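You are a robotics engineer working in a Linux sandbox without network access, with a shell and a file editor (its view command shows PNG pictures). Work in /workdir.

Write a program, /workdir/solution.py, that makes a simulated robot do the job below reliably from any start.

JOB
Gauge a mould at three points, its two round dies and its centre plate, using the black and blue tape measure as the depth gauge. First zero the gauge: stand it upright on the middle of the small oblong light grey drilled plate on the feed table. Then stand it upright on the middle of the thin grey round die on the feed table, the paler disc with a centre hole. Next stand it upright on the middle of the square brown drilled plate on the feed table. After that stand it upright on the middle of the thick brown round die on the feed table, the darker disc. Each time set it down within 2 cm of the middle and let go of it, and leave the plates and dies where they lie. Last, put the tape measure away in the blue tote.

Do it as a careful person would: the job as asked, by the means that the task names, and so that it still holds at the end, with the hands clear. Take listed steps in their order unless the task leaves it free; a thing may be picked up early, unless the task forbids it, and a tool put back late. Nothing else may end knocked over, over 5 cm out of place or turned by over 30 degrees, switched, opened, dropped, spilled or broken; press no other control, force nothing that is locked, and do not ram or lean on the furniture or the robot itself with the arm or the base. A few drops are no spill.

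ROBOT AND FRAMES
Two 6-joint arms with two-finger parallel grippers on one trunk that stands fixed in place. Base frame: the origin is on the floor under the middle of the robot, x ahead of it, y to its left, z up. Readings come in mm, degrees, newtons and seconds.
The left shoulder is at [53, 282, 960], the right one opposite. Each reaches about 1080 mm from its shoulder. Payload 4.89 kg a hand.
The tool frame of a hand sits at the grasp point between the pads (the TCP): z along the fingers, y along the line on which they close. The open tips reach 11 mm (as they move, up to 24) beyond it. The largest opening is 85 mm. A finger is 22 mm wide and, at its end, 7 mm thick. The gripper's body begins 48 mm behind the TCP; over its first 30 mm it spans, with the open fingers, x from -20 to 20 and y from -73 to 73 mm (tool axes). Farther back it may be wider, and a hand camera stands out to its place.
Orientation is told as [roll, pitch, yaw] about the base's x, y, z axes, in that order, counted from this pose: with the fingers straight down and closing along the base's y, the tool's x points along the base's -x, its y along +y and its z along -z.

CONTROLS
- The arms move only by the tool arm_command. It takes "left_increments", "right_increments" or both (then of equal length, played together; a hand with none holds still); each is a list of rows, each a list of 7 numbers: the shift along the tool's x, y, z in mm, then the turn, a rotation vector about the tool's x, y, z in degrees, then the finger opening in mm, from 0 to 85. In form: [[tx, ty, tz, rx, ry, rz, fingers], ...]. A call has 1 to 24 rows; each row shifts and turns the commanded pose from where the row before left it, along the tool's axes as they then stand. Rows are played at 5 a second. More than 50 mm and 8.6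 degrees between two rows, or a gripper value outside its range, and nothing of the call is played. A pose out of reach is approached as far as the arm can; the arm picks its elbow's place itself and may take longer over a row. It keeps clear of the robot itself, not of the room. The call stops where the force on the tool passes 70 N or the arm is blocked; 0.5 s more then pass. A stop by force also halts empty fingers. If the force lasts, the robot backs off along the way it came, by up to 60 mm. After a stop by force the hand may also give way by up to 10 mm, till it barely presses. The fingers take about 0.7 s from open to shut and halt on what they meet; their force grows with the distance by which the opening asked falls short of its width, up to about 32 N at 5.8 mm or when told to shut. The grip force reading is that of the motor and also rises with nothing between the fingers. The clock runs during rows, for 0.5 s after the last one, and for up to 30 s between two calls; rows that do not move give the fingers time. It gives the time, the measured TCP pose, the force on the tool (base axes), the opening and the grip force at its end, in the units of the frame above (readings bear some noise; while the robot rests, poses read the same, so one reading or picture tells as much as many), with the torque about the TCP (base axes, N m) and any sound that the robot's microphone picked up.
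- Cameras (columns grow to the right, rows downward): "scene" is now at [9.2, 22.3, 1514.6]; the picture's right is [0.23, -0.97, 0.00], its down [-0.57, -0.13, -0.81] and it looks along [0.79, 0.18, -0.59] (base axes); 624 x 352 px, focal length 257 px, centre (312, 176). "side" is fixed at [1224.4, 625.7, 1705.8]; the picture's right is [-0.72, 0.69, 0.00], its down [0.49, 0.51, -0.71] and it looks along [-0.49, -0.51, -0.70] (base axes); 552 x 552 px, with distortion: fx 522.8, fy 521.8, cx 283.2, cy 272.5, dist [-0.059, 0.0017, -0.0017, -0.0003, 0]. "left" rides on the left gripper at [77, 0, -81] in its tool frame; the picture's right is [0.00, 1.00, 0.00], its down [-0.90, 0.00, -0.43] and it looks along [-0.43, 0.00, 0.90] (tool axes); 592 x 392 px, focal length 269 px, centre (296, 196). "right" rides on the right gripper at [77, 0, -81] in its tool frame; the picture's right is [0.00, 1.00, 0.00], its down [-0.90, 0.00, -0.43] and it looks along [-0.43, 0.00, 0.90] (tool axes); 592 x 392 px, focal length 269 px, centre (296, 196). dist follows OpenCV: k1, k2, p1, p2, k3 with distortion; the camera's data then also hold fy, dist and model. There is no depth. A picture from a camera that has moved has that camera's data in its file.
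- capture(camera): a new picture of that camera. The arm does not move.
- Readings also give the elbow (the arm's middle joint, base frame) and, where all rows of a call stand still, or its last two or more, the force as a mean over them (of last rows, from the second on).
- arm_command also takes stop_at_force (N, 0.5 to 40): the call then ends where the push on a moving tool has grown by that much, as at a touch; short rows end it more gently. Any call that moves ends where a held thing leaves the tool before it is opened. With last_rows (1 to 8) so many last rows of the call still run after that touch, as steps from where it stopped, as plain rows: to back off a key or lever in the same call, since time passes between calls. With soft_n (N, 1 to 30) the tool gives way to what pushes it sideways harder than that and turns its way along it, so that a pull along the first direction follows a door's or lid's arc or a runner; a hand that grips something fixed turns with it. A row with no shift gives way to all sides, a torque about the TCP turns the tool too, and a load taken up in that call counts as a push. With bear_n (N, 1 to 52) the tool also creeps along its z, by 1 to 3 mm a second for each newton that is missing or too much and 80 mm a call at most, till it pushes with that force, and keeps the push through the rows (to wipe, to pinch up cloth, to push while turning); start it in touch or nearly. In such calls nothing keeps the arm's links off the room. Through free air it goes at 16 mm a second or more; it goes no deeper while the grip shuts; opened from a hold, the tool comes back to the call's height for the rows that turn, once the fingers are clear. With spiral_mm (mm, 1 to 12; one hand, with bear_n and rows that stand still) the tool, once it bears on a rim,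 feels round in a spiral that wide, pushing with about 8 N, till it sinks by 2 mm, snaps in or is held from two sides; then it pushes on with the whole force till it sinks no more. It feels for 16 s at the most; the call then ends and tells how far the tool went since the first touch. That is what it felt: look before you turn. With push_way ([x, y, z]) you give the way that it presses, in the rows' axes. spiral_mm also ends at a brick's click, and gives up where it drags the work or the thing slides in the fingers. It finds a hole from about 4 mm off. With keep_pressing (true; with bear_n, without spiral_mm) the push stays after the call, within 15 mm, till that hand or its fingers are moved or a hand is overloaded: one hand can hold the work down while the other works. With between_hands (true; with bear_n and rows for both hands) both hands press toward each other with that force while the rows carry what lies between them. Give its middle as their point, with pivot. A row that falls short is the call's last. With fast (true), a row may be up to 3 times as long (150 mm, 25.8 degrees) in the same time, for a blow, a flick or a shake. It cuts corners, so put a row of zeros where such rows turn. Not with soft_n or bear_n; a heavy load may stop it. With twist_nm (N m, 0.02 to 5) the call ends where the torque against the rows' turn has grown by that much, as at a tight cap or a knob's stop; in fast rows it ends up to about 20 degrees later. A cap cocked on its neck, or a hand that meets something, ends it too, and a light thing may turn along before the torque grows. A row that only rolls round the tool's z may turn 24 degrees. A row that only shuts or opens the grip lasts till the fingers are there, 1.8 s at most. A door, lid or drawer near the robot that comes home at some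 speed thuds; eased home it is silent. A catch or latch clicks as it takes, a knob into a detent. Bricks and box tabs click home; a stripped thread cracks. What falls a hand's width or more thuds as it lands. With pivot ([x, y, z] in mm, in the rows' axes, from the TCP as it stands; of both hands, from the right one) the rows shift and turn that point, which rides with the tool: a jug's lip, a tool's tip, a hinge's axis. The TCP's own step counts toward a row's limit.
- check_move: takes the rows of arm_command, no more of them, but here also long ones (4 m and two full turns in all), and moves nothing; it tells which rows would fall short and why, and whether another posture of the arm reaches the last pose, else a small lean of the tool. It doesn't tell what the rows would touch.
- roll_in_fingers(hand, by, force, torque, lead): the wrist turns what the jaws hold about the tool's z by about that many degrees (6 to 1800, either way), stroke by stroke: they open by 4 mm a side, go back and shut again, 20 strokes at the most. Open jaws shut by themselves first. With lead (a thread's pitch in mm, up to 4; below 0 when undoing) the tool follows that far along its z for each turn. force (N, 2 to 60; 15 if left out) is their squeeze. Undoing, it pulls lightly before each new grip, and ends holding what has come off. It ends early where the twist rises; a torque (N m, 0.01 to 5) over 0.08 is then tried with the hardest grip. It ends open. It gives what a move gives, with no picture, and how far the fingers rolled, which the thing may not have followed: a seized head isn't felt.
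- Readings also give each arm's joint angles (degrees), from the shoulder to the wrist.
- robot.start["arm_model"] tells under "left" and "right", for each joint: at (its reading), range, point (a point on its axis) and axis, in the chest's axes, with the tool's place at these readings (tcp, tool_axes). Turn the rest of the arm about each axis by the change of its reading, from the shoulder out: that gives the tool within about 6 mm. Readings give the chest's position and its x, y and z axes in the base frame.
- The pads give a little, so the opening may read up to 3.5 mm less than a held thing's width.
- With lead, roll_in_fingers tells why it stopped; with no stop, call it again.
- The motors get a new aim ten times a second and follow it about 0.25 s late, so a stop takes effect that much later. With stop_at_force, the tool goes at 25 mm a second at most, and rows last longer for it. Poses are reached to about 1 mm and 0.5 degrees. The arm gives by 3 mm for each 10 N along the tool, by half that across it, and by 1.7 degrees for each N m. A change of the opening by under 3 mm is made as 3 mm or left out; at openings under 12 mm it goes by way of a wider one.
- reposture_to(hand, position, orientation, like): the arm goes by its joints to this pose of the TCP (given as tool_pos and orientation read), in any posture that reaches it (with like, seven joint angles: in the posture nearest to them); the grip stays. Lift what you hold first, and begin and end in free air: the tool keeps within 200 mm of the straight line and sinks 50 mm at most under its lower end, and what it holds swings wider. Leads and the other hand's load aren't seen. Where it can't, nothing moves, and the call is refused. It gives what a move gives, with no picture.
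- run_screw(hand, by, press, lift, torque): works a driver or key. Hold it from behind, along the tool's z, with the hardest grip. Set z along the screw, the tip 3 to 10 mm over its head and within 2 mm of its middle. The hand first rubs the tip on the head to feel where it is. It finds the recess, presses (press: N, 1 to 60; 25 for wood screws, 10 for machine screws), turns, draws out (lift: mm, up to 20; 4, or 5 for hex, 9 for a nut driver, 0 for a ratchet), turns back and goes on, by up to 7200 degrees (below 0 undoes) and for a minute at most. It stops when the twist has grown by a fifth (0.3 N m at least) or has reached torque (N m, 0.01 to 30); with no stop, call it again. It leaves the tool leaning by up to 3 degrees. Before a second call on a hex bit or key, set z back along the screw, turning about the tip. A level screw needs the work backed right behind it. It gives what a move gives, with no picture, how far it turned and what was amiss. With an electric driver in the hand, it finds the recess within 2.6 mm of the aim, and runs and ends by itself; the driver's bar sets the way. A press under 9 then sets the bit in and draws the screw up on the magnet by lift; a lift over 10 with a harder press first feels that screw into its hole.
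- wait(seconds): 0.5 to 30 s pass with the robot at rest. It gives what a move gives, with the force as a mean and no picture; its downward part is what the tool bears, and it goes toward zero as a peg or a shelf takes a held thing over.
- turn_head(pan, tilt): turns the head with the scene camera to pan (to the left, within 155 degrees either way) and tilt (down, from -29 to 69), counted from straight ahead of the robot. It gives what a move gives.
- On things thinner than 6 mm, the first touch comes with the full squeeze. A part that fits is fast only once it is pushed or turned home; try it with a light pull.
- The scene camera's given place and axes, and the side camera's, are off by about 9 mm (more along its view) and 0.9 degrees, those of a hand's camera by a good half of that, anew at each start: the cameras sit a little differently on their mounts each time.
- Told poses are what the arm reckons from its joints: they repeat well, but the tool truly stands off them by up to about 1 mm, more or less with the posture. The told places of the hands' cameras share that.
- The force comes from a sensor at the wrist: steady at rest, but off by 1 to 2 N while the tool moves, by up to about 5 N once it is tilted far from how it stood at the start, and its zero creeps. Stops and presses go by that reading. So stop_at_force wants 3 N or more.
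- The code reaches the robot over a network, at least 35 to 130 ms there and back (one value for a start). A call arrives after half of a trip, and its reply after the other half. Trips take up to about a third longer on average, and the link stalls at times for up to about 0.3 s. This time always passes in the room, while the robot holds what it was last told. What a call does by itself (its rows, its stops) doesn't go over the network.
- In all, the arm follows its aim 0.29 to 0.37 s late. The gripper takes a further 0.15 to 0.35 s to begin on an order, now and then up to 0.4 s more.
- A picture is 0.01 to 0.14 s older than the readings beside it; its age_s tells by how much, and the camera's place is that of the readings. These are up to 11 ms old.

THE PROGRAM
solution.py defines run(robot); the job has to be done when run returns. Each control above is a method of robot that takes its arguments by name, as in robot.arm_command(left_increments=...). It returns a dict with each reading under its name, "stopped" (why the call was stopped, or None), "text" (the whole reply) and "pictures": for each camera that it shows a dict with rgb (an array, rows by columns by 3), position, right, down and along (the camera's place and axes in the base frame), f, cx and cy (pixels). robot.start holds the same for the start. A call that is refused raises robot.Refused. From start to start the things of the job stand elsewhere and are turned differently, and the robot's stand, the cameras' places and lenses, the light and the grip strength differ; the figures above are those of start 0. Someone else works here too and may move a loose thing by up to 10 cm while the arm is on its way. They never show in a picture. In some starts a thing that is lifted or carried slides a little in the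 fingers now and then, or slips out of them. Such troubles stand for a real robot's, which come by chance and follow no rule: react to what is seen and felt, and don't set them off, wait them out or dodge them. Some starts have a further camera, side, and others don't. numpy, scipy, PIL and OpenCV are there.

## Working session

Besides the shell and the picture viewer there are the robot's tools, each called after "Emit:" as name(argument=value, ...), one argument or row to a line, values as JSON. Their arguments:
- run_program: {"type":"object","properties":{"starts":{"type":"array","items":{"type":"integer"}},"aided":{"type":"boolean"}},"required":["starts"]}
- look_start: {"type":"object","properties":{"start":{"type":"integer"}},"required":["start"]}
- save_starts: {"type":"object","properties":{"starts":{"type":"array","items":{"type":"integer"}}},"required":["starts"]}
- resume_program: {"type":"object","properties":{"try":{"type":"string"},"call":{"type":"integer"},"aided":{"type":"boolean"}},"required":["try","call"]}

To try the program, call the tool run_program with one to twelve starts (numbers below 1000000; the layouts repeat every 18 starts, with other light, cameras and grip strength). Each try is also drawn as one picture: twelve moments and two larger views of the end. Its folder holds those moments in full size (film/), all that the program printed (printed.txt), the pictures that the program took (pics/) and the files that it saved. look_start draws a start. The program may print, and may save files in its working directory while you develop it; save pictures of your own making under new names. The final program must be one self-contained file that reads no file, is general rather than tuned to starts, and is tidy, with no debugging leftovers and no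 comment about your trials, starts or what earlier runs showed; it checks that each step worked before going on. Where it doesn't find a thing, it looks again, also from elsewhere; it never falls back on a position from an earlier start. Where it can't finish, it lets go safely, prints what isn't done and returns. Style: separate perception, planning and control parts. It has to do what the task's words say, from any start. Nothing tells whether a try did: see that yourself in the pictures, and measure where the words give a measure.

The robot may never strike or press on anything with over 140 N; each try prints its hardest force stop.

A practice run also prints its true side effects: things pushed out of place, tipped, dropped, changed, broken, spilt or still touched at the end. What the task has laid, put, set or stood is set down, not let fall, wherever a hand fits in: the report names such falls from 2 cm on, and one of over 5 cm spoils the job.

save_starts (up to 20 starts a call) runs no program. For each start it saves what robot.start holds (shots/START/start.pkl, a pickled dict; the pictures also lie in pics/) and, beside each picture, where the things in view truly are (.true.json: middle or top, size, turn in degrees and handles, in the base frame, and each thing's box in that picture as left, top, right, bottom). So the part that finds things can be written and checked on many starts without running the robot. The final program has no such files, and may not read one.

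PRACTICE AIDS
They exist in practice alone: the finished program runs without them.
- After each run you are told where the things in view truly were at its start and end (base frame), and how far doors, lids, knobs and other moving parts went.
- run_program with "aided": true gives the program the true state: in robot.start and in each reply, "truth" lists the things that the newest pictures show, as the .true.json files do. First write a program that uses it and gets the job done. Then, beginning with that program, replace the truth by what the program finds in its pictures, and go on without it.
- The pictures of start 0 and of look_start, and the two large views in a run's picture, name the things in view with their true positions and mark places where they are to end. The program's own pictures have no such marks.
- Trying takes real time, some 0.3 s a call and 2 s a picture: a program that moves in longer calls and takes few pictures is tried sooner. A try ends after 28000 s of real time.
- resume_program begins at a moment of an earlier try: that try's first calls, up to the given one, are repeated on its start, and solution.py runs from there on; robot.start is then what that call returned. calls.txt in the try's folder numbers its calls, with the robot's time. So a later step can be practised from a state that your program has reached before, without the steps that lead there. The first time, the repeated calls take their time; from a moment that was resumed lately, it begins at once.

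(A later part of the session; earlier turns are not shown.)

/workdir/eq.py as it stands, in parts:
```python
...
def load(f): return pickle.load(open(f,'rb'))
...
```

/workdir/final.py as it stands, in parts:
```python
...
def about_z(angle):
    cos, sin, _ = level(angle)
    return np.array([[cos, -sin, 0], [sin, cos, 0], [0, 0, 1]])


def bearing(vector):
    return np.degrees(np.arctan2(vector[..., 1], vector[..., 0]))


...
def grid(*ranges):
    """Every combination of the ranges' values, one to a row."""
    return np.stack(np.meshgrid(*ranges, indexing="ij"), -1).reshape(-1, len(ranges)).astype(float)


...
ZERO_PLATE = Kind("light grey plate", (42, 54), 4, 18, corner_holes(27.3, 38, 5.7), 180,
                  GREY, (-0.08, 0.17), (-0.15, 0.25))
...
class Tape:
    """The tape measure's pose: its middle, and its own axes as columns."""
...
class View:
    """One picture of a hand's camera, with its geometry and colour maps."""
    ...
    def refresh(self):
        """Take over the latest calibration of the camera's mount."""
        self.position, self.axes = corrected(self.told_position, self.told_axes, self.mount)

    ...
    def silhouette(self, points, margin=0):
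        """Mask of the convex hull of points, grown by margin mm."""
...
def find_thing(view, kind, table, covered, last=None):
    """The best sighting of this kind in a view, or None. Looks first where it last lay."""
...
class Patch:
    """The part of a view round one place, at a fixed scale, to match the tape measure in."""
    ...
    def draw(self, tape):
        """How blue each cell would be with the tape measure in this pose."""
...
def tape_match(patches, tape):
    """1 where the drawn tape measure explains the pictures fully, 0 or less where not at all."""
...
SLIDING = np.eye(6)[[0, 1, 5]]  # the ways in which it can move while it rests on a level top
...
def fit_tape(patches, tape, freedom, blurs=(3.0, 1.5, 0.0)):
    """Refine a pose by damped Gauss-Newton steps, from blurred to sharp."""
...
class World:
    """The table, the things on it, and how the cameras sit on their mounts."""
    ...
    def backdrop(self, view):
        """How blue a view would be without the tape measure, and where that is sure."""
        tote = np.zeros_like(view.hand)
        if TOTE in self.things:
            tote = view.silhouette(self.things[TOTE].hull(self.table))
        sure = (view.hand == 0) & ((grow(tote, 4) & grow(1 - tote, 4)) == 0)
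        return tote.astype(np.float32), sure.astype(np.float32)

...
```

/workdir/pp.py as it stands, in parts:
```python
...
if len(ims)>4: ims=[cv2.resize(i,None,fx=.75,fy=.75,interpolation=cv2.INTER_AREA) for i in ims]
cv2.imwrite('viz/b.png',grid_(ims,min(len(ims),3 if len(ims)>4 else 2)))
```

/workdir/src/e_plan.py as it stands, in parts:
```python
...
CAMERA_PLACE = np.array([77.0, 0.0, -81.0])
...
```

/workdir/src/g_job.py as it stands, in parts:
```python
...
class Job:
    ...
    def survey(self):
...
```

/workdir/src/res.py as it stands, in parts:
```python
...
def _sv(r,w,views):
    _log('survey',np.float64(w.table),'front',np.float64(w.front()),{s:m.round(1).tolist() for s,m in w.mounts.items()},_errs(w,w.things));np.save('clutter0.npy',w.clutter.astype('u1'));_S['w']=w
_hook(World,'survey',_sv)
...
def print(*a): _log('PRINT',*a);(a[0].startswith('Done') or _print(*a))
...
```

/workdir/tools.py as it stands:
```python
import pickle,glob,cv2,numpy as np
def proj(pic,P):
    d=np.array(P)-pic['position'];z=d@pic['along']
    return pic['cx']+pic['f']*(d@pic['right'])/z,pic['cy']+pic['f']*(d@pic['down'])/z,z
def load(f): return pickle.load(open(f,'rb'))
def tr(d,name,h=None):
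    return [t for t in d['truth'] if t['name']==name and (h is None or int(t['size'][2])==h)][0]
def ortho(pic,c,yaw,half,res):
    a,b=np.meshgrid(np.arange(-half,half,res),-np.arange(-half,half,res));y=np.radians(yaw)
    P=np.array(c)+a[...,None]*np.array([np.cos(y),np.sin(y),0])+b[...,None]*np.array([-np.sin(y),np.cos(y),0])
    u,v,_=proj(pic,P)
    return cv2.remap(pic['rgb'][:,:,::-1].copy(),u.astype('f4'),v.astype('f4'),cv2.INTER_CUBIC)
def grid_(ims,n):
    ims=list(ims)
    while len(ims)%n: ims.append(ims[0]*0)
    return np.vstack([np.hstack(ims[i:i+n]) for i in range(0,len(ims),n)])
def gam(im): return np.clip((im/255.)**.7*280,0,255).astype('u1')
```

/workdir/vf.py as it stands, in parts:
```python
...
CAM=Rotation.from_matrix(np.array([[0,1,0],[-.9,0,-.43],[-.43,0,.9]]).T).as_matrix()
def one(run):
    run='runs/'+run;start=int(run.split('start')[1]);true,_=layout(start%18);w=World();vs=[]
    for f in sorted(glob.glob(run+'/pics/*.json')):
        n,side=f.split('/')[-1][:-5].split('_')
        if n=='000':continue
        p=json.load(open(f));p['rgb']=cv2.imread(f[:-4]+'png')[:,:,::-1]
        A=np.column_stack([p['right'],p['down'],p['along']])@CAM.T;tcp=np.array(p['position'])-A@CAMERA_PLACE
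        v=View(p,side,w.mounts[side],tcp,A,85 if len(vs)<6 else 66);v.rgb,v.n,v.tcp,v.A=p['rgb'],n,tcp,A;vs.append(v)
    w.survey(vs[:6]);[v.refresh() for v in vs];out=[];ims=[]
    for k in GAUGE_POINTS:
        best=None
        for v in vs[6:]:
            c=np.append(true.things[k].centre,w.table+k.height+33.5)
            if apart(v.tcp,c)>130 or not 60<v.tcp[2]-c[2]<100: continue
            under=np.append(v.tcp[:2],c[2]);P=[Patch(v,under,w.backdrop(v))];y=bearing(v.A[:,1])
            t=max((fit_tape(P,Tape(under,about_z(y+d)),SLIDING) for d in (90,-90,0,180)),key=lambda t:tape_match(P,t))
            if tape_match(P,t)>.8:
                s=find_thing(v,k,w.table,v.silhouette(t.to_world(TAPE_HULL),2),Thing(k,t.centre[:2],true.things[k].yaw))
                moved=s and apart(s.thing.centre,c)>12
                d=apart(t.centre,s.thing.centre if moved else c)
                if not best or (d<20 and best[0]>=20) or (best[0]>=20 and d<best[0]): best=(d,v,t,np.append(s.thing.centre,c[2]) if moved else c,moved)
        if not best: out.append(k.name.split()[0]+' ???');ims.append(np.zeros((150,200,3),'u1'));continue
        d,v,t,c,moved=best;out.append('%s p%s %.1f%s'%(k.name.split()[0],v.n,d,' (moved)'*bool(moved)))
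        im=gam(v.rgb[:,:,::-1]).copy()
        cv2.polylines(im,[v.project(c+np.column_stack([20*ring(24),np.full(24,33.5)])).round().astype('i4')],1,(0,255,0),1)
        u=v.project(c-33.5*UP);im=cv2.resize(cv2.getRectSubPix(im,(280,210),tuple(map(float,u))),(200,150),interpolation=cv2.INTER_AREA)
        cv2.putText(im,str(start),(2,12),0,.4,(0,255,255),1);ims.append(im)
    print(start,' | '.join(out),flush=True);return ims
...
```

View /workdir/viz/a.png

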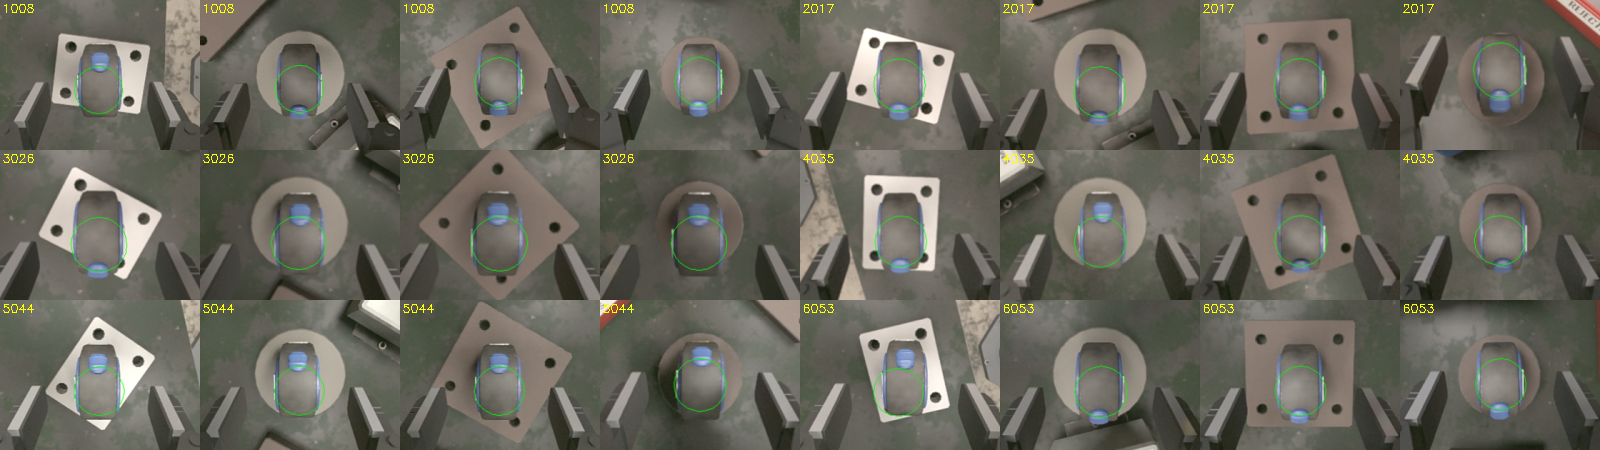

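```bash
cd /workdir && cat > pv.py <<'E'
from tools import *
import sys
ims=[]
for n in sys.argv[2:]:
    f=glob.glob(f'runs/{sys.argv[1]}/pics/{int(n):03d}_*.png')[0];im=cv2.resize(gam(cv2.imread(f)),None,fx=.6,fy=.6,interpolation=cv2.INTER_AREA)
    cv2.putText(im,n,(5,18),0,.6,(0,255,255),2);ims.append(im)
cv2.imwrite('viz/b.png',grid_(ims,min(4,len(ims))))
E
ls runs/016_start6053/pics | grep png | cut -c1-3 | tr '\n' ' '; python pv.py 016_start6053 31 40 42 49 111 113 120 124
```

```text
000 000 000 000 003 006 008 014 016 019 022 025 027 031 040 042 049 053 055 058 060 063 070 072 079 084 092 094 101 104 111 113 120 124 126 128 130 134 141 143 148 152 158 161 166 171 178 184 187 
```

View /workdir/viz/b.png

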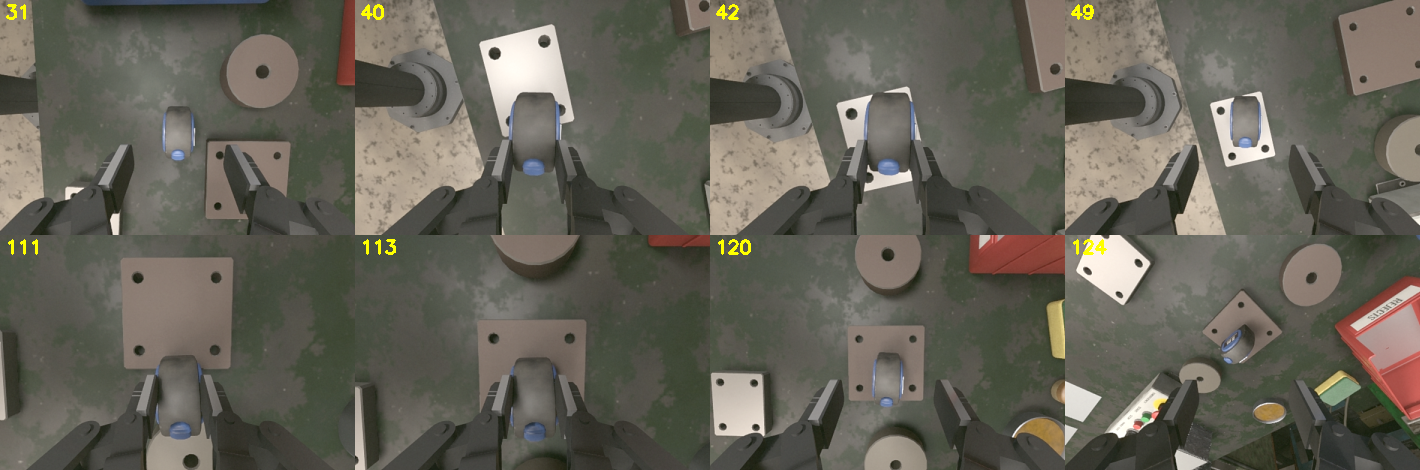

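```bash
cd /workdir && cat > t22.py <<'E'
from vf import *
run='runs/016_start6053';w=World();vs=[]
for f in sorted(glob.glob(run+'/pics/*.json')):
    n,side=f.split('/')[-1][:-5].split('_')
    if n=='000':continue
    p=json.load(open(f));p['rgb']=cv2.imread(f[:-4]+'png')[:,:,::-1]
    A=np.column_stack([p['right'],p['down'],p['along']])@CAM.T;tcp=np.array(p['position'])-A@CAMERA_PLACE
    v=View(p,side,w.mounts[side],tcp,A,85 if len(vs)<6 else 50);v.n,v.tcp,v.A=n,tcp,A;vs.append(v)
w.survey(vs[:6]);[v.refresh() for v in vs]
for v in vs[3:22]:
    s=find_thing(v,ZERO_PLATE,w.table,v.silhouette(v.tcp+grid((-25,25),(-36,36),(-40,25)))*(v.tcp[2]<880),w.things[ZERO_PLATE])
    print(v.n,v.tcp.round(),s and (s.thing.centre.round(1).tolist(),round(s.thing.yaw,1),round(s.seen,2)))
E
python t22.py 2>&1 | sed 's/np.float64//g'; sed -n '21,42p' runs/016_start6053/calls.txt | tr '\n' ';'
```

```text
014 [ 748. -150. 1115.] ([602.2, -206.9], (-3.3), (0.34))
016 [ 789. -109. 1095.] ([602.4, -207.0], (-3.2), (1.0))
019 [ 666. -163. 1043.] ([602.3, -207.0], (-3.3), (0.95))
022 [ 719.   13. 1042.] ([602.1, -206.9], (-3.2), (0.66))
025 [ 700. -127. 1042.] ([602.0, -207.8], (-3.2), (0.29))
027 [ 793. -115. 1041.] ([602.4, -207.4], (-3.2), (1.0))
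031 [733. -67. 934.] None
040 [ 585. -274.  878.] ([596.2, -208.1], (-1.9), (0.64))
042 [ 602. -210.  878.] None
049 [ 596. -209.  953.] ([596.0, -208.4], (-1.9), (0.72))
053 [ 597. -131. 1041.] ([595.9, -208.8], (-1.9), (0.9))
055 [ 605. -137. 1042.] ([596.1, -208.7], (-1.7), (0.95))
058 [ 551. -268. 1042.] ([596.4, -208.5], (-1.9), (0.8))
060 [ 672. -251. 1041.] ([596.8, -209.1], (-1.9), (0.74))
063 [ 603. -192.  934.] ([596.1, -208.9], (-1.9), (0.61))
070 [ 614. -143.  876.] ([595.9, -209.5], (-1.7), (0.71))
072 [ 597. -207.  878.] ([596.1, -209.1], (-2.0), (0.34))
079 [ 597. -208.  916.] ([596.4, -209.5], (-2.1), (0.6))
084 [ 596. -212.  933.] ([595.8, -208.5], (-2.0), (0.7))
21 59.8 s capture;22 69.0 s arm_command;23 73.7 s arm_command;24 73.7 s capture;25 75.6 s arm_command;26 79.5 s arm_command;27 81.0 s arm_command;28 83.2 s arm_command;29 87.3 s arm_command;30 87.4 s capture;31 89.5 s arm_command;32 89.6 s capture;33 91.0 s arm_command;34 92.1 s arm_command;35 93.4 s arm_command;36 94.9 s arm_command;37 97.0 s arm_command;38 97.0 s capture;39 99.0 s arm_command;40 101.1 s arm_command;41 101.2 s capture;42 102.7 s arm_command;
```

Emit:
run_program(
  starts=[7026,8035,9044,10053,11062,12071,13080,14089,15098,16107,17116,18125],
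)

```text
start 7026: the program ran to its end; ended at 238 s after 109 calls; force stops 0; side effects: none; picture: runs/017_start7026/film.png
truly, at the start (base frame, mm): tape measure middle [625.0, 100.0, 813.0], turned -90.0 degrees; drilled plate middle [577.0, -130.0, 789.0], turned -132.0 degrees; round die middle [834.0, -201.0, 794.0], turned 138.0 degrees; drilled plate middle [840.0, -40.0, 789.0], turned -90.0 degrees; round die middle [831.0, 117.0, 800.0], turned -175.0 degrees; dispatch tote middle [675.0, 387.0, 840.0], turned 74.0 degrees; emergency stop knob middle [835.0, -320.0, 869.0], slid to 0.0 (shut 0.0, open 8.0)
truly, at the end (base frame, mm): tape measure middle [690.0, 427.0, 817.0], turned -60.0 degrees; drilled plate middle [577.0, -130.0, 789.0], turned -132.0 degrees; round die middle [834.0, -201.0, 794.0], turned 138.0 degrees; drilled plate middle [840.0, -40.0, 789.0], turned -90.0 degrees; round die middle [831.0, 117.0, 800.0], turned -175.0 degrees; dispatch tote middle [675.0, 387.0, 840.0], turned 74.0 degrees
truly, parts that move: emergency stop knob slides from 0 (shut) to 8 (open) mm: 0 at the start, 0 to 0 on the way, 0 at the end; bench scale tare button slides from 0 (shut) to 2 (open) mm: -0 at the start, -0 to -0 on the way, -0 at the end; start button slides from 0 (shut) to 5 (open) mm: -0 at the start, -0 to -0 on the way, -0 at the end; stop button slides from 0 (shut) to 5 (open) mm: -0 at the start, -0 to -0 on the way, -0 at the end; mode selector turns from 0 (shut) to 60 (open) degrees: 0 at the start, 0 to 0 on the way, 0 at the end; counter reset button slides from 0 (shut) to 5 (open) mm: -0 at the start, -0 to -0 on the way, -0 at the end
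Done: light grey plate.
Done: thin grey die.
Done: square brown plate.
Done: thick brown die.
Done: blue tote.

start 8035: the program ran to its end; ended at 275 s after 123 calls; force stops 0; side effects: none; picture: runs/017_start8035/film.png
truly, at the start (base frame, mm): tape measure middle [684.0, 15.0, 813.0], turned -90.0 degrees; drilled plate middle [669.0, -135.0, 789.0], turned -54.0 degrees; round die middle [888.0, -215.0, 795.0], turned -44.0 degrees; drilled plate middle [890.0, -40.0, 789.0], turned -90.0 degrees; round die middle [946.0, 114.0, 800.0], turned 27.0 degrees; dispatch tote middle [745.0, 367.0, 840.0], turned -1.0 degrees
truly, at the end (base frame, mm): tape measure middle [746.0, 345.0, 817.0], turned -45.0 degrees; drilled plate middle [669.0, -135.0, 789.0], turned -54.0 degrees; round die middle [888.0, -215.0, 795.0], turned -44.0 degrees; drilled plate middle [890.0, -40.0, 789.0], turned -90.0 degrees; round die middle [946.0, 114.0, 800.0], turned 27.0 degrees; dispatch tote middle [745.0, 367.0, 840.0], turned -1.0 degrees
truly, parts that move: emergency stop knob slides from 0 (shut) to 8 (open) mm: 0 at the start, 0 to 0 on the way, 0 at the end; start button slides from 0 (shut) to 5 (open) mm: -0 at the start, -0 to -0 on the way, -0 at the end; stop button slides from 0 (shut) to 5 (open) mm: -0 at the start, -0 to -0 on the way, -0 at the end; mode selector turns from 0 (shut) to 60 (open) degrees: 0 at the start, 0 to 0 on the way, 0 at the end; counter reset button slides from 0 (shut) to 5 (open) mm: -0 at the start, -0 to -0 on the way, -0 at the end; bench scale tare button slides from 0 (shut) to 2 (open) mm: -0 at the start, -0 to -0 on the way, -0 at the end
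Done: light grey plate.
Done: thin grey die.
Done: square brown plate.
On the way to the thick brown die: the tape measure slipped out of the fingers.
Done: thick brown die.
Done: blue tote.

start 9044: the program ran to its end; ended at 246 s after 106 calls; force stops 0; side effects: none; picture: runs/017_start9044/film.png
truly, at the start (base frame, mm): tape measure middle [751.0, 26.0, 813.0], turned -90.0 degrees; drilled plate middle [644.0, -189.0, 789.0], turned -88.0 degrees; round die middle [787.0, -258.0, 794.0], turned -160.0 degrees; drilled plate middle [890.0, -90.0, 789.0], turned -90.0 degrees; round die middle [904.0, 92.0, 800.0], turned 97.0 degrees; dispatch tote middle [679.0, 388.0, 840.0], turned -7.0 degrees
truly, at the end (base frame, mm): tape measure middle [678.0, 365.0, 817.0], turned -60.0 degrees; drilled plate middle [644.0, -189.0, 789.0], turned -88.0 degrees; round die middle [787.0, -258.0, 794.0], turned -160.0 degrees; drilled plate middle [890.0, -90.0, 789.0], turned -90.0 degrees; round die middle [904.0, 92.0, 800.0], turned 97.0 degrees; dispatch tote middle [679.0, 388.0, 840.0], turned -7.0 degrees
truly, parts that move: emergency stop knob slides from 0 (shut) to 8 (open) mm: 0 at the start, 0 to 0 on the way, 0 at the end; start button slides from 0 (shut) to 5 (open) mm: -0 at the start, -0 to -0 on the way, -0 at the end; stop button slides from 0 (shut) to 5 (open) mm: -0 at the start, -0 to -0 on the way, -0 at the end; bench scale tare button slides from 0 (shut) to 2 (open) mm: -0 at the start, -0 to -0 on the way, -0 at the end; mode selector turns from 0 (shut) to 60 (open) degrees: 0 at the start, 0 to 0 on the way, 0 at the end; counter reset button slides from 0 (shut) to 5 (open) mm: -0 at the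 start, -0 to -0 on the way, -0 at the end
Done: light grey plate.
Done: thin grey die.
Done: square brown plate.
Done: thick brown die.
Done: blue tote.

start 10053: the program ran to its end; ended at 232 s after 106 calls; force stops 0; side effects: none; picture: runs/017_start10053/film.png
truly, at the start (base frame, mm): tape measure middle [715.0, -52.0, 813.0], turned -90.0 degrees; drilled plate middle [637.0, -197.0, 789.0], turned -135.0 degrees; round die middle [859.0, -305.0, 794.0], turned -161.0 degrees; drilled plate middle [851.0, -132.0, 789.0], turned -113.0 degrees; round die middle [829.0, 23.0, 800.0], turned -172.0 degrees; dispatch tote middle [676.0, 262.0, 840.0], turned -82.0 degrees; emergency stop knob middle [835.0, -420.0, 869.0], slid to 0.0 (shut 0.0, open 8.0); start button middle [820.0, -485.0, 852.0], slid to -0.0 (shut 0.0, open 5.0); stop button middle [820.0, -535.0, 852.0], slid to -0.0 (shut 0.0, open 5.0); mode selector middle [830.0, -600.0, 854.0], turned to 0.0 degrees (shut 0.0, open 60.0)
truly, at the end (base frame, mm): tape measure middle [698.0, 263.0, 817.0], turned -30.0 degrees; drilled plate middle [637.0, -197.0, 789.0], turned -135.0 degrees; round die middle [859.0, -305.0, 794.0], turned -161.0 degrees; drilled plate middle [851.0, -132.0, 789.0], turned -113.0 degrees; round die middle [829.0, 23.0, 800.0], turned -172.0 degrees; dispatch tote middle [676.0, 262.0, 840.0], turned -82.0 degrees
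truly, parts that move: emergency stop knob slides from 0 (shut) to 8 (open) mm: 0 at the start, 0 to 0 on the way, 0 at the end; start button slides from 0 (shut) to 5 (open) mm: -0 at the start, -0 to -0 on the way, -0 at the end; stop button slides from 0 (shut) to 5 (open) mm: -0 at the start, -0 to -0 on the way, -0 at the end; mode selector turns from 0 (shut) to 60 (open) degrees: 0 at the start, 0 to 0 on the way, 0 at the end; bench scale tare button slides from 0 (shut) to 2 (open) mm: -0 at the start, -0 to -0 on the way, -0 at the end; counter reset button slides from 0 (shut) to 5 (open) mm: -0 at the start, -0 to -0 on the way, -0 at the end
Done: light grey plate.
Done: thin grey die.
Done: square brown plate.
Done: thick brown die.
Done: blue tote.

start 11062: the program ran to its end; ended at 232 s after 104 calls; force stops 0; side effects: none; picture: runs/017_start11062/film.png
truly, at the start (base frame, mm): tape measure middle [726.0, -53.0, 813.0], turned -90.0 degrees; drilled plate middle [753.0, -212.0, 789.0], turned 84.0 degrees; round die middle [968.0, -242.0, 794.0], turned 52.0 degrees; drilled plate middle [890.0, -90.0, 789.0], turned -90.0 degrees; round die middle [858.0, 57.0, 800.0], turned -176.0 degrees; dispatch tote middle [729.0, 271.0, 840.0], turned 176.0 degrees
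truly, at the end (base frame, mm): tape measure middle [728.0, 248.0, 817.0], turned -75.0 degrees; drilled plate middle [753.0, -212.0, 789.0], turned 84.0 degrees; round die middle [968.0, -242.0, 794.0], turned 52.0 degrees; drilled plate middle [890.0, -90.0, 789.0], turned -90.0 degrees; round die middle [858.0, 57.0, 800.0], turned -176.0 degrees; dispatch tote middle [729.0, 271.0, 840.0], turned 176.0 degrees
truly, parts that move: bench scale tare button slides from 0 (shut) to 2 (open) mm: -0 at the start, -0 to -0 on the way, -0 at the end; emergency stop knob slides from 0 (shut) to 8 (open) mm: 0 at the start, 0 to 0 on the way, 0 at the end; start button slides from 0 (shut) to 5 (open) mm: -0 at the start, -0 to -0 on the way, -0 at the end; stop button slides from 0 (shut) to 5 (open) mm: -0 at the start, -0 to -0 on the way, -0 at the end; mode selector turns from 0 (shut) to 60 (open) degrees: 0 at the start, 0 to 0 on the way, 0 at the end; counter reset button slides from 0 (shut) to 5 (open) mm: -0 at the start, -0 to -0 on the way, -0 at the end
Done: light grey plate.
Done: thin grey die.
Done: square brown plate.
Done: thick brown die.
Done: blue tote.

start 12071: the program ran to its end; ended at 214 s after 101 calls; force stops 0; side effects: none; picture: runs/017_start12071/film.png
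truly, at the start (base frame, mm): tape measure middle [709.0, -124.0, 813.0], turned -90.0 degrees; drilled plate middle [592.0, -246.0, 789.0], turned -95.0 degrees; round die middle [810.0, -311.0, 794.0], turned -118.0 degrees; drilled plate middle [823.0, -143.0, 789.0], turned -90.0 degrees; round die middle [846.0, 20.0, 800.0], turned -168.0 degrees; dispatch tote middle [640.0, 300.0, 840.0], turned -92.0 degrees; lid middle [930.0, 405.0, 990.0], turned -90.0 degrees
truly, at the end (base frame, mm): tape measure middle [666.0, 293.0, 817.0], turned -45.0 degrees; drilled plate middle [592.0, -246.0, 789.0], turned -95.0 degrees; round die middle [810.0, -311.0, 794.0], turned -118.0 degrees; drilled plate middle [823.0, -143.0, 789.0], turned -90.0 degrees; round die middle [846.0, 20.0, 800.0], turned -168.0 degrees; dispatch tote middle [640.0, 300.0, 840.0], turned -92.0 degrees
truly, parts that move: bench scale tare button slides from 0 (shut) to 2 (open) mm: -0 at the start, -0 to -0 on the way, -0 at the end; emergency stop knob slides from 0 (shut) to 8 (open) mm: 0 at the start, 0 to 0 on the way, 0 at the end; start button slides from 0 (shut) to 5 (open) mm: -0 at the start, -0 to -0 on the way, -0 at the end; stop button slides from 0 (shut) to 5 (open) mm: -0 at the start, -0 to -0 on the way, -0 at the end; mode selector turns from 0 (shut) to 60 (open) degrees: 0 at the start, 0 to 0 on the way, 0 at the end
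Done: light grey plate.
Done: thin grey die.
Done: square brown plate.
Done: thick brown die.
Done: blue tote.

start 13080: the program ran to its end; ended at 233 s after 105 calls; force stops 0; side effects: none; picture: runs/017_start13080/film.png
truly, at the start (base frame, mm): tape measure middle [780.0, -90.0, 813.0], turned -90.0 degrees; drilled plate middle [732.0, -259.0, 789.0], turned -157.0 degrees; round die middle [905.0, -286.0, 794.0], turned -83.0 degrees; drilled plate middle [890.0, -140.0, 789.0], turned -90.0 degrees; round die middle [890.0, 0.0, 800.0], turned -90.0 degrees; dispatch tote middle [777.0, 231.0, 840.0], turned 97.0 degrees; emergency stop knob middle [885.0, -420.0, 869.0], slid to 0.0 (shut 0.0, open 8.0); start button middle [870.0, -485.0, 852.0], slid to -0.0 (shut 0.0, open 5.0); stop button middle [870.0, -535.0, 852.0], slid to -0.0 (shut 0.0, open 5.0)
truly, at the end (base frame, mm): tape measure middle [801.0, 234.0, 817.0], turned -30.0 degrees; drilled plate middle [732.0, -259.0, 789.0], turned -157.0 degrees; round die middle [905.0, -286.0, 794.0], turned -83.0 degrees; drilled plate middle [890.0, -140.0, 789.0], turned -90.0 degrees; round die middle [890.0, 0.0, 800.0], turned -90.0 degrees; dispatch tote middle [777.0, 231.0, 840.0], turned 97.0 degrees
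truly, parts that move: emergency stop knob slides from 0 (shut) to 8 (open) mm: 0 at the start, 0 to 0 on the way, 0 at the end; start button slides from 0 (shut) to 5 (open) mm: -0 at the start, -0 to -0 on the way, -0 at the end; stop button slides from 0 (shut) to 5 (open) mm: -0 at the start, -0 to -0 on the way, -0 at the end; bench scale tare button slides from 0 (shut) to 2 (open) mm: -0 at the start, -0 to -0 on the way, -0 at the end; mode selector turns from 0 (shut) to 60 (open) degrees: 0 at the start, 0 to 0 on the way, 0 at the end; counter reset button slides from 0 (shut) to 5 (open) mm: -0 at the start, -0 to -0 on the way, -0 at the end
Done: light grey plate.
Done: thin grey die.
Done: square brown plate.
Done: thick brown die.
Done: blue tote.

start 14089: the program ran to its end; ended at 243 s after 103 calls; force stops 0; side effects: none; picture: runs/017_start14089/film.png
truly, at the start (base frame, mm): tape measure middle [667.0, 66.0, 813.0], turned -90.0 degrees; drilled plate middle [636.0, -124.0, 789.0], turned 117.0 degrees; round die middle [796.0, -217.0, 794.0], turned 81.0 degrees; drilled plate middle [827.0, -36.0, 789.0], turned -10.0 degrees; round die middle [919.0, 129.0, 800.0], turned -99.0 degrees; dispatch tote middle [725.0, 402.0, 840.0], turned -91.0 degrees
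truly, at the end (base frame, mm): tape measure middle [750.0, 398.0, 817.0], turned -45.0 degrees; drilled plate middle [636.0, -124.0, 789.0], turned 117.0 degrees; round die middle [796.0, -217.0, 794.0], turned 81.0 degrees; drilled plate middle [827.0, -36.0, 789.0], turned -10.0 degrees; round die middle [919.0, 129.0, 800.0], turned -99.0 degrees; dispatch tote middle [725.0, 402.0, 840.0], turned -91.0 degrees
truly, parts that move: emergency stop knob slides from 0 (shut) to 8 (open) mm: 0 at the start, 0 to 0 on the way, 0 at the end; start button slides from 0 (shut) to 5 (open) mm: -0 at the start, -0 to -0 on the way, -0 at the end; stop button slides from 0 (shut) to 5 (open) mm: -0 at the start, -0 to -0 on the way, -0 at the end; mode selector turns from 0 (shut) to 60 (open) degrees: 0 at the start, 0 to 0 on the way, 0 at the end; bench scale tare button slides from 0 (shut) to 2 (open) mm: -0 at the start, -0 to -0 on the way, -0 at the end
Done: light grey plate.
Done: thin grey die.
Done: square brown plate.
Done: thick brown die.
Done: blue tote.

start 15098: the program ran to its end; ended at 294 s after 129 calls; force stops 0; side effects: none; picture: runs/017_start15098/film.png
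truly, at the start (base frame, mm): tape measure middle [530.0, -63.0, 813.0], turned -90.0 degrees; drilled plate middle [602.0, -238.0, 789.0], turned 91.0 degrees; round die middle [812.0, -270.0, 794.0], turned 2.0 degrees; drilled plate middle [771.0, -118.0, 789.0], turned -175.0 degrees; round die middle [783.0, 43.0, 800.0], turned 133.0 degrees; dispatch tote middle [588.0, 302.0, 840.0], turned -66.0 degrees; emergency stop knob middle [735.0, -420.0, 869.0], slid to 0.0 (shut 0.0, open 8.0)
truly, at the end (base frame, mm): tape measure middle [588.0, 304.0, 817.0], turned -105.0 degrees; drilled plate middle [602.0, -238.0, 789.0], turned 91.0 degrees; round die middle [812.0, -270.0, 794.0], turned 2.0 degrees; drilled plate middle [771.0, -118.0, 789.0], turned -175.0 degrees; round die middle [783.0, 43.0, 800.0], turned 133.0 degrees; dispatch tote middle [588.0, 302.0, 840.0], turned -66.0 degrees
truly, parts that move: emergency stop knob slides from 0 (shut) to 8 (open) mm: 0 at the start, 0 to 0 on the way, 0 at the end; bench scale tare button slides from 0 (shut) to 2 (open) mm: -0 at the start, -0 to -0 on the way, -0 at the end; start button slides from 0 (shut) to 5 (open) mm: -0 at the start, -0 to -0 on the way, -0 at the end; stop button slides from 0 (shut) to 5 (open) mm: -0 at the start, -0 to -0 on the way, -0 at the end; mode selector turns from 0 (shut) to 60 (open) degrees: 0 at the start, 0 to 0 on the way, 0 at the end
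On the way to the light grey plate: the tape measure slipped out of the fingers.
Done: light grey plate.
Done: thin grey die.
Done: square brown plate.
Done: thick brown die.
Done: blue tote.

start 16107: the program ran to its end; ended at 232 s after 104 calls; force stops 0; side effects: none; picture: runs/017_start16107/film.png
truly, at the start (base frame, mm): tape measure middle [729.0, 68.0, 813.0], turned -90.0 degrees; drilled plate middle [730.0, -110.0, 789.0], turned -90.0 degrees; round die middle [747.0, -239.0, 794.0], turned 92.0 degrees; drilled plate middle [952.0, -85.0, 789.0], turned -121.0 degrees; round die middle [926.0, 95.0, 800.0], turned 96.0 degrees; dispatch tote middle [739.0, 382.0, 840.0], turned 90.0 degrees
truly, at the end (base frame, mm): tape measure middle [764.0, 384.0, 817.0], turned -135.0 degrees; drilled plate middle [730.0, -110.0, 789.0], turned -90.0 degrees; round die middle [747.0, -239.0, 794.0], turned 92.0 degrees; drilled plate middle [952.0, -85.0, 789.0], turned -121.0 degrees; round die middle [926.0, 95.0, 800.0], turned 96.0 degrees; dispatch tote middle [739.0, 382.0, 840.0], turned 90.0 degrees
truly, parts that move: emergency stop knob slides from 0 (shut) to 8 (open) mm: 0 at the start, 0 to 0 on the way, 0 at the end; start button slides from 0 (shut) to 5 (open) mm: -0 at the start, -0 to -0 on the way, -0 at the end; stop button slides from 0 (shut) to 5 (open) mm: -0 at the start, -0 to -0 on the way, -0 at the end; mode selector turns from 0 (shut) to 60 (open) degrees: 0 at the start, 0 to 0 on the way, 0 at the end; bench scale tare button slides from 0 (shut) to 2 (open) mm: -0 at the start, -0 to -0 on the way, -0 at the end
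Done: light grey plate.
Done: thin grey die.
Done: square brown plate.
Done: thick brown die.
Done: blue tote.

start 17116: the program ran to its end; ended at 215 s after 102 calls; force stops 0; side effects: none; picture: runs/017_start17116/film.png
truly, at the start (base frame, mm): tape measure middle [584.0, -77.0, 813.0], turned -90.0 degrees; drilled plate middle [656.0, -189.0, 789.0], turned -76.0 degrees; round die middle [850.0, -310.0, 794.0], turned 67.0 degrees; drilled plate middle [840.0, -140.0, 789.0], turned -90.0 degrees; round die middle [788.0, 70.0, 800.0], turned -14.0 degrees; dispatch tote middle [649.0, 286.0, 840.0], turned 13.0 degrees; lid middle [930.0, 405.0, 990.0], turned -90.0 degrees
truly, at the end (base frame, mm): tape measure middle [645.0, 308.0, 817.0], turned -105.0 degrees; drilled plate middle [656.0, -189.0, 789.0], turned -76.0 degrees; round die middle [850.0, -310.0, 794.0], turned 67.0 degrees; drilled plate middle [840.0, -140.0, 789.0], turned -90.0 degrees; round die middle [788.0, 70.0, 800.0], turned -14.0 degrees; dispatch tote middle [649.0, 286.0, 840.0], turned 13.0 degrees
truly, parts that move: bench scale tare button slides from 0 (shut) to 2 (open) mm: -0 at the start, -0 to -0 on the way, -0 at the end; emergency stop knob slides from 0 (shut) to 8 (open) mm: 0 at the start, 0 to 0 on the way, 0 at the end; start button slides from 0 (shut) to 5 (open) mm: -0 at the start, -0 to -0 on the way, -0 at the end; stop button slides from 0 (shut) to 5 (open) mm: -0 at the start, -0 to -0 on the way, -0 at the end; mode selector turns from 0 (shut) to 60 (open) degrees: 0 at the start, 0 to 0 on the way, 0 at the end; counter reset button slides from 0 (shut) to 5 (open) mm: -0 at the start, -0 to -0 on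 the way, -0 at the end
Done: light grey plate.
Done: thin grey die.
Done: square brown plate.
Done: thick brown die.
Done: blue tote.

start 18125: the program ran to its end; ended at 226 s after 106 calls; force stops 0; side effects: none; picture: runs/017_start18125/film.png
truly, at the start (base frame, mm): tape measure middle [496.0, -68.0, 813.0], turned -90.0 degrees; drilled plate middle [454.0, -237.0, 789.0], turned -40.0 degrees; round die middle [738.0, -306.0, 794.0], turned -175.0 degrees; drilled plate middle [640.0, -140.0, 789.0], turned -90.0 degrees; round die middle [684.0, 40.0, 800.0], turned 43.0 degrees; dispatch tote middle [443.0, 243.0, 840.0], turned 70.0 degrees; emergency stop knob middle [635.0, -420.0, 869.0], slid to 0.0 (shut 0.0, open 8.0); lid middle [730.0, 405.0, 990.0], turned -90.0 degrees; start button middle [620.0, -485.0, 852.0], slid to -0.0 (shut 0.0, open 5.0); stop button middle [620.0, -535.0, 852.0], slid to -0.0 (shut 0.0, open 5.0); steel cup middle [725.0, 310.0, 825.0], turned -90.0 degrees; water bottle middle [730.0, 405.0, 886.0], turned -90.0 degrees
truly, at the end (base frame, mm): tape measure middle [422.0, 252.0, 817.0], turned -60.0 degrees; drilled plate middle [454.0, -237.0, 789.0], turned -40.0 degrees; round die middle [738.0, -306.0, 794.0], turned -175.0 degrees; drilled plate middle [640.0, -140.0, 789.0], turned -90.0 degrees; round die middle [684.0, 40.0, 800.0], turned 43.0 degrees; dispatch tote middle [443.0, 243.0, 840.0], turned 70.0 degrees; lid middle [730.0, 405.0, 990.0], turned -90.0 degrees; emergency stop knob middle [635.0, -420.0, 869.0], slid to 0.0 (shut 0.0, open 8.0); start button middle [620.0, -485.0, 852.0], slid to -0.0 (shut 0.0, open 5.0); stop button middle [620.0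, -535.0, 852.0], slid to -0.0 (shut 0.0, open 5.0)
truly, parts that move: emergency stop knob slides from 0 (shut) to 8 (open) mm: 0 at the start, 0 to 0 on the way, 0 at the end; start button slides from 0 (shut) to 5 (open) mm: -0 at the start, -0 to -0 on the way, -0 at the end; stop button slides from 0 (shut) to 5 (open) mm: -0 at the start, -0 to -0 on the way, -0 at the end; bench scale tare button slides from 0 (shut) to 2 (open) mm: -0 at the start, -0 to -0 on the way, -0 at the end; mode selector turns from 0 (shut) to 60 (open) degrees: 0 at the start, 0 to 0 on the way, 0 at the end
Done: light grey plate.
Done: thin grey die.
Done: square brown plate.
Done: thick brown die.
Done: blue tote.
```

```bash
cd /workdir && OMP_NUM_THREADS=1 python vf.py $(cd runs; ls -d 017_*); md5sum solution.py final.py runs/017_start18125/solution.py
```

```text
11062 light p049 2.5 | thin p070 2.7 | square p089 3.2 | thick p107 3.5
10053 light p049 0.2 | thin p068 1.1 | square p087 0.4 | thick p105 1.8
12071 light p046 0.9 | thin p070 0.9 | square p086 1.7 | thick p103 0.9
13080 light p050 0.7 | thin p069 2.4 | square p088 0.6 | thick p106 1.8
14089 light p048 0.9 | thin p068 0.7 | square p089 1.5 | thick p109 1.4
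15098 light p070 1.8 | thin p091 2.7 | square p112 1.2 | thick p131 1.0
16107 light p067 129.9 | thin p067 1.0 | square p088 2.2 | thick p106 1.7
17116 light p047 2.4 | thin p068 1.1 | square p087 1.6 | thick p108 0.9
7026 light p047 0.2 | thin p069 0.4 | square p087 1.6 | thick p104 1.2
18125 light p052 2.6 | thin p074 2.2 | square p092 0.8 | thick p111 3.1
8035 light p047 1.4 | thin p067 5.2 | square p086 0.6 | thick p129 2.5
9044 light p049 1.5 | thin p068 1.9 | square p090 2.2 | thick p111 1.7
538b62496e4937cfd69ec49836bdce99  solution.py
538b62496e4937cfd69ec49836bdce99  final.py
538b62496e4937cfd69ec49836bdce99  runs/017_start18125/solution.py
```

View /workdir/viz/a.png

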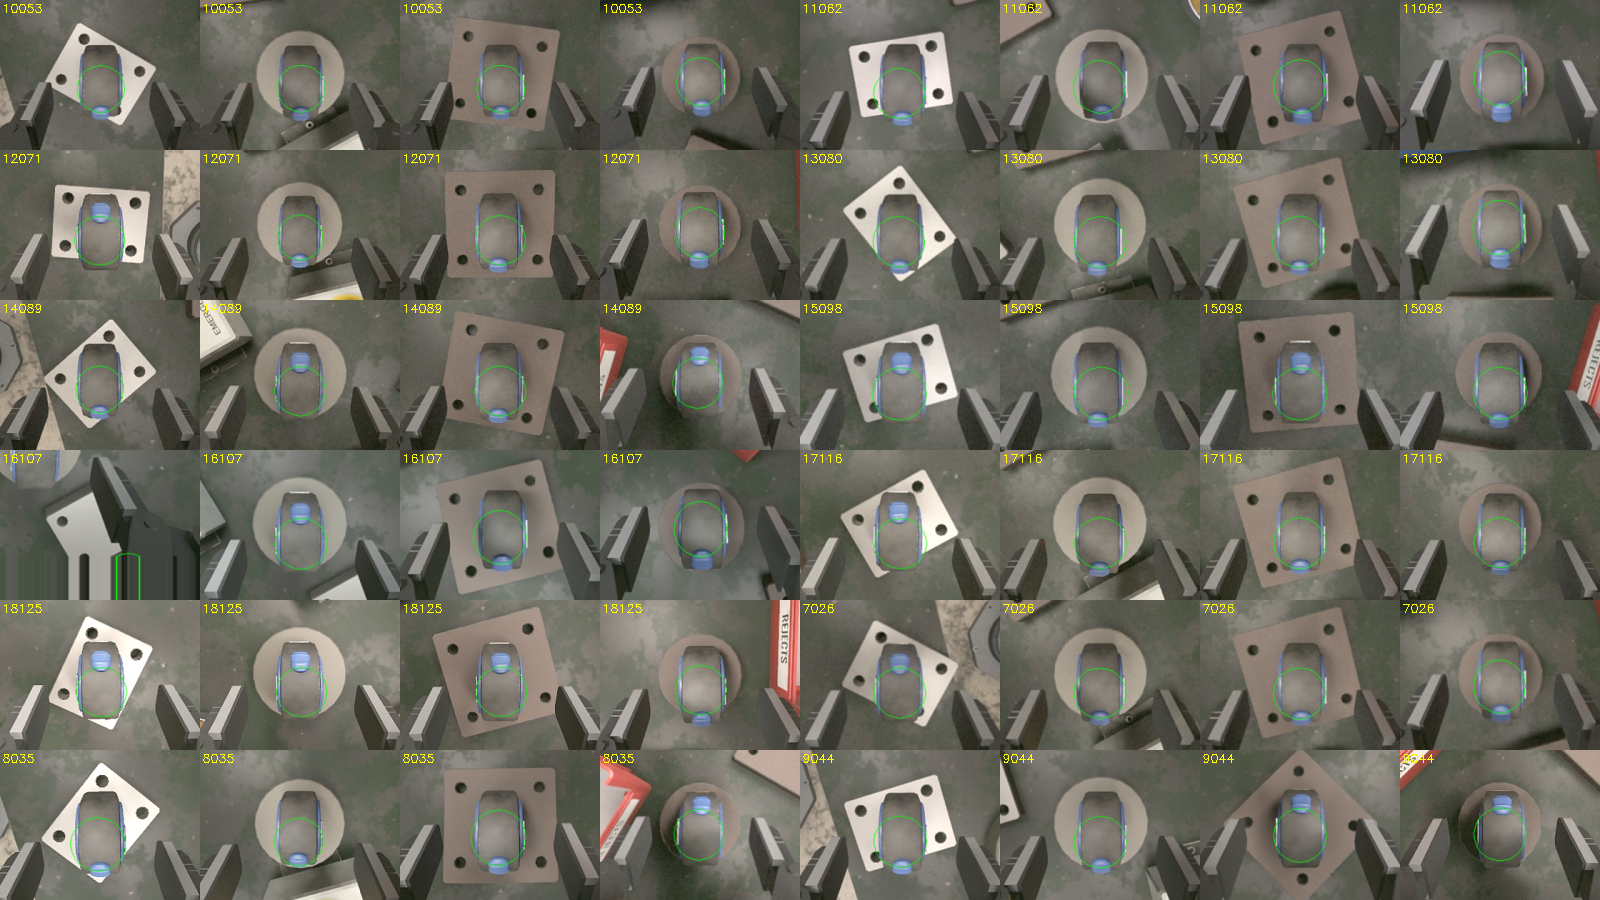

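```bash
cd /workdir && ls runs/017_start16107/pics | grep png | cut -c1-3 | tr '\n' ' '; cat > t23.py <<'E'
from vf import *
run='runs/017_start16107';w=World();vs=[]
for f in sorted(glob.glob(run+'/pics/*.json')):
    n,side=f.split('/')[-1][:-5].split('_')
    if n=='000':continue
    p=json.load(open(f));p['rgb']=cv2.imread(f[:-4]+'png')[:,:,::-1]
    A=np.column_stack([p['right'],p['down'],p['along']])@CAM.T;tcp=np.array(p['position'])-A@CAMERA_PLACE
    v=View(p,side,w.mounts[side],tcp,A,85 if len(vs)<6 else 66);v.n,v.tcp,v.A,v.rgb=n,tcp,A,p['rgb'];vs.append(v)
w.survey(vs[:6]);[v.refresh() for v in vs];ims=[]
for v in vs[9:]:
    if not 900<v.tcp[2]<945: continue
    under=v.tcp-(0,0,80);P=[Patch(v,under,w.backdrop(v))];y=bearing(v.A[:,1])
    t=max((fit_tape(P,Tape(under,about_z(y+d)),SLIDING) for d in (90,-90)),key=lambda t:tape_match(P,t))
    print(v.n,v.tcp.round(),t.centre.round(1),round(float(tape_match(P,t)),2))
    if len(ims)<4:
        ims.append(np.vstack([cv2.resize(gam(v.rgb[:,:,::-1]),(384,254)),cv2.cvtColor(cv2.resize((np.hstack([P[0].blue,P[0].draw(t)])*255).astype('u1'),(384,192)),8)]))
cv2.imwrite('viz/b.png',np.hstack(ims))
E
python t23.py
```

```text
000 000 000 000 004 006 009 014 017 019 022 024 027 030 038 040 046 050 058 061 067 071 078 081 088 091 099 101 106 112 119 125 129 030 [727.  66. 934.] [732.6  82.7 853.5] 0.61
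050 [ 731. -108.  934.] [ 729.9 -113.2  853.6] 0.65
067 [ 749. -239.  919.] [ 746.9 -240.1  839.1] 0.98
071 [ 745. -242.  934.] [ 750.2 -236.1  854.4] 0.79
088 [952. -87. 910.] [954.  -85.6 830.1] 0.99
091 [951. -88. 935.] [956.9 -82.6 854.8] 0.68
106 [923.  91. 930.] [926.2  93.1 850. ] 0.98
112 [925.  92. 937.] [925.6  96.7 856.8] 0.96
```

View /workdir/viz/b.png

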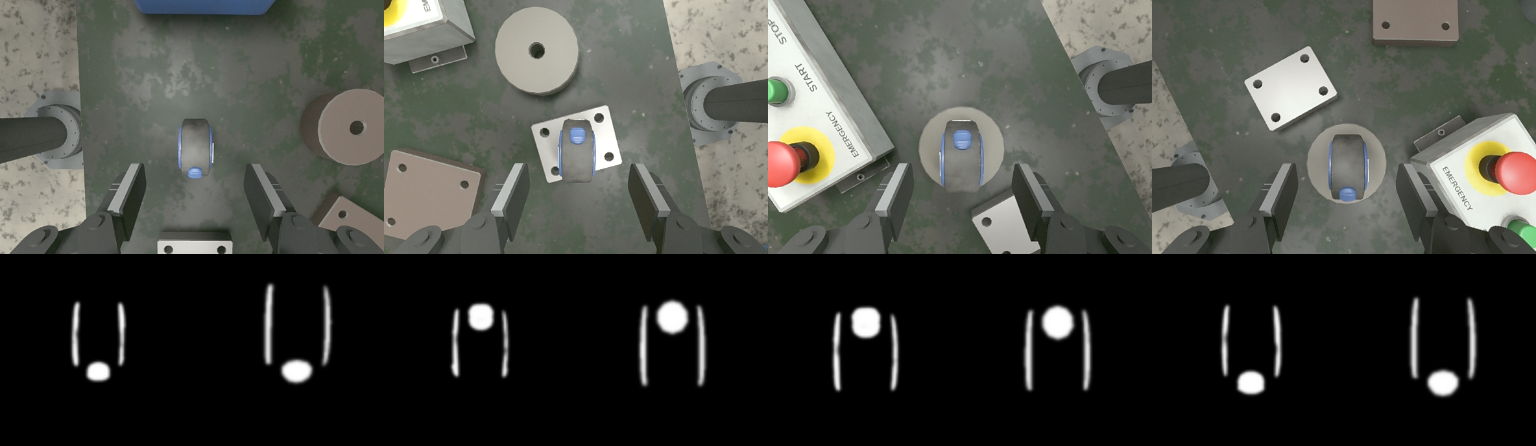

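```bash
cd /workdir && sed -i 's/not 60<v.tcp\[2\]-c\[2\]<100/not 60<v.tcp[2]-c[2]<130/; s/apart(v.tcp,c)>130/apart(v.tcp,c)>110/' vf.py && python vf.py 017_start16107 && python pv.py 017_start16107 38 40 46 58
```

```text
16107 light p046 1.6 | thin p067 1.0 | square p088 2.2 | thick p106 1.7
```

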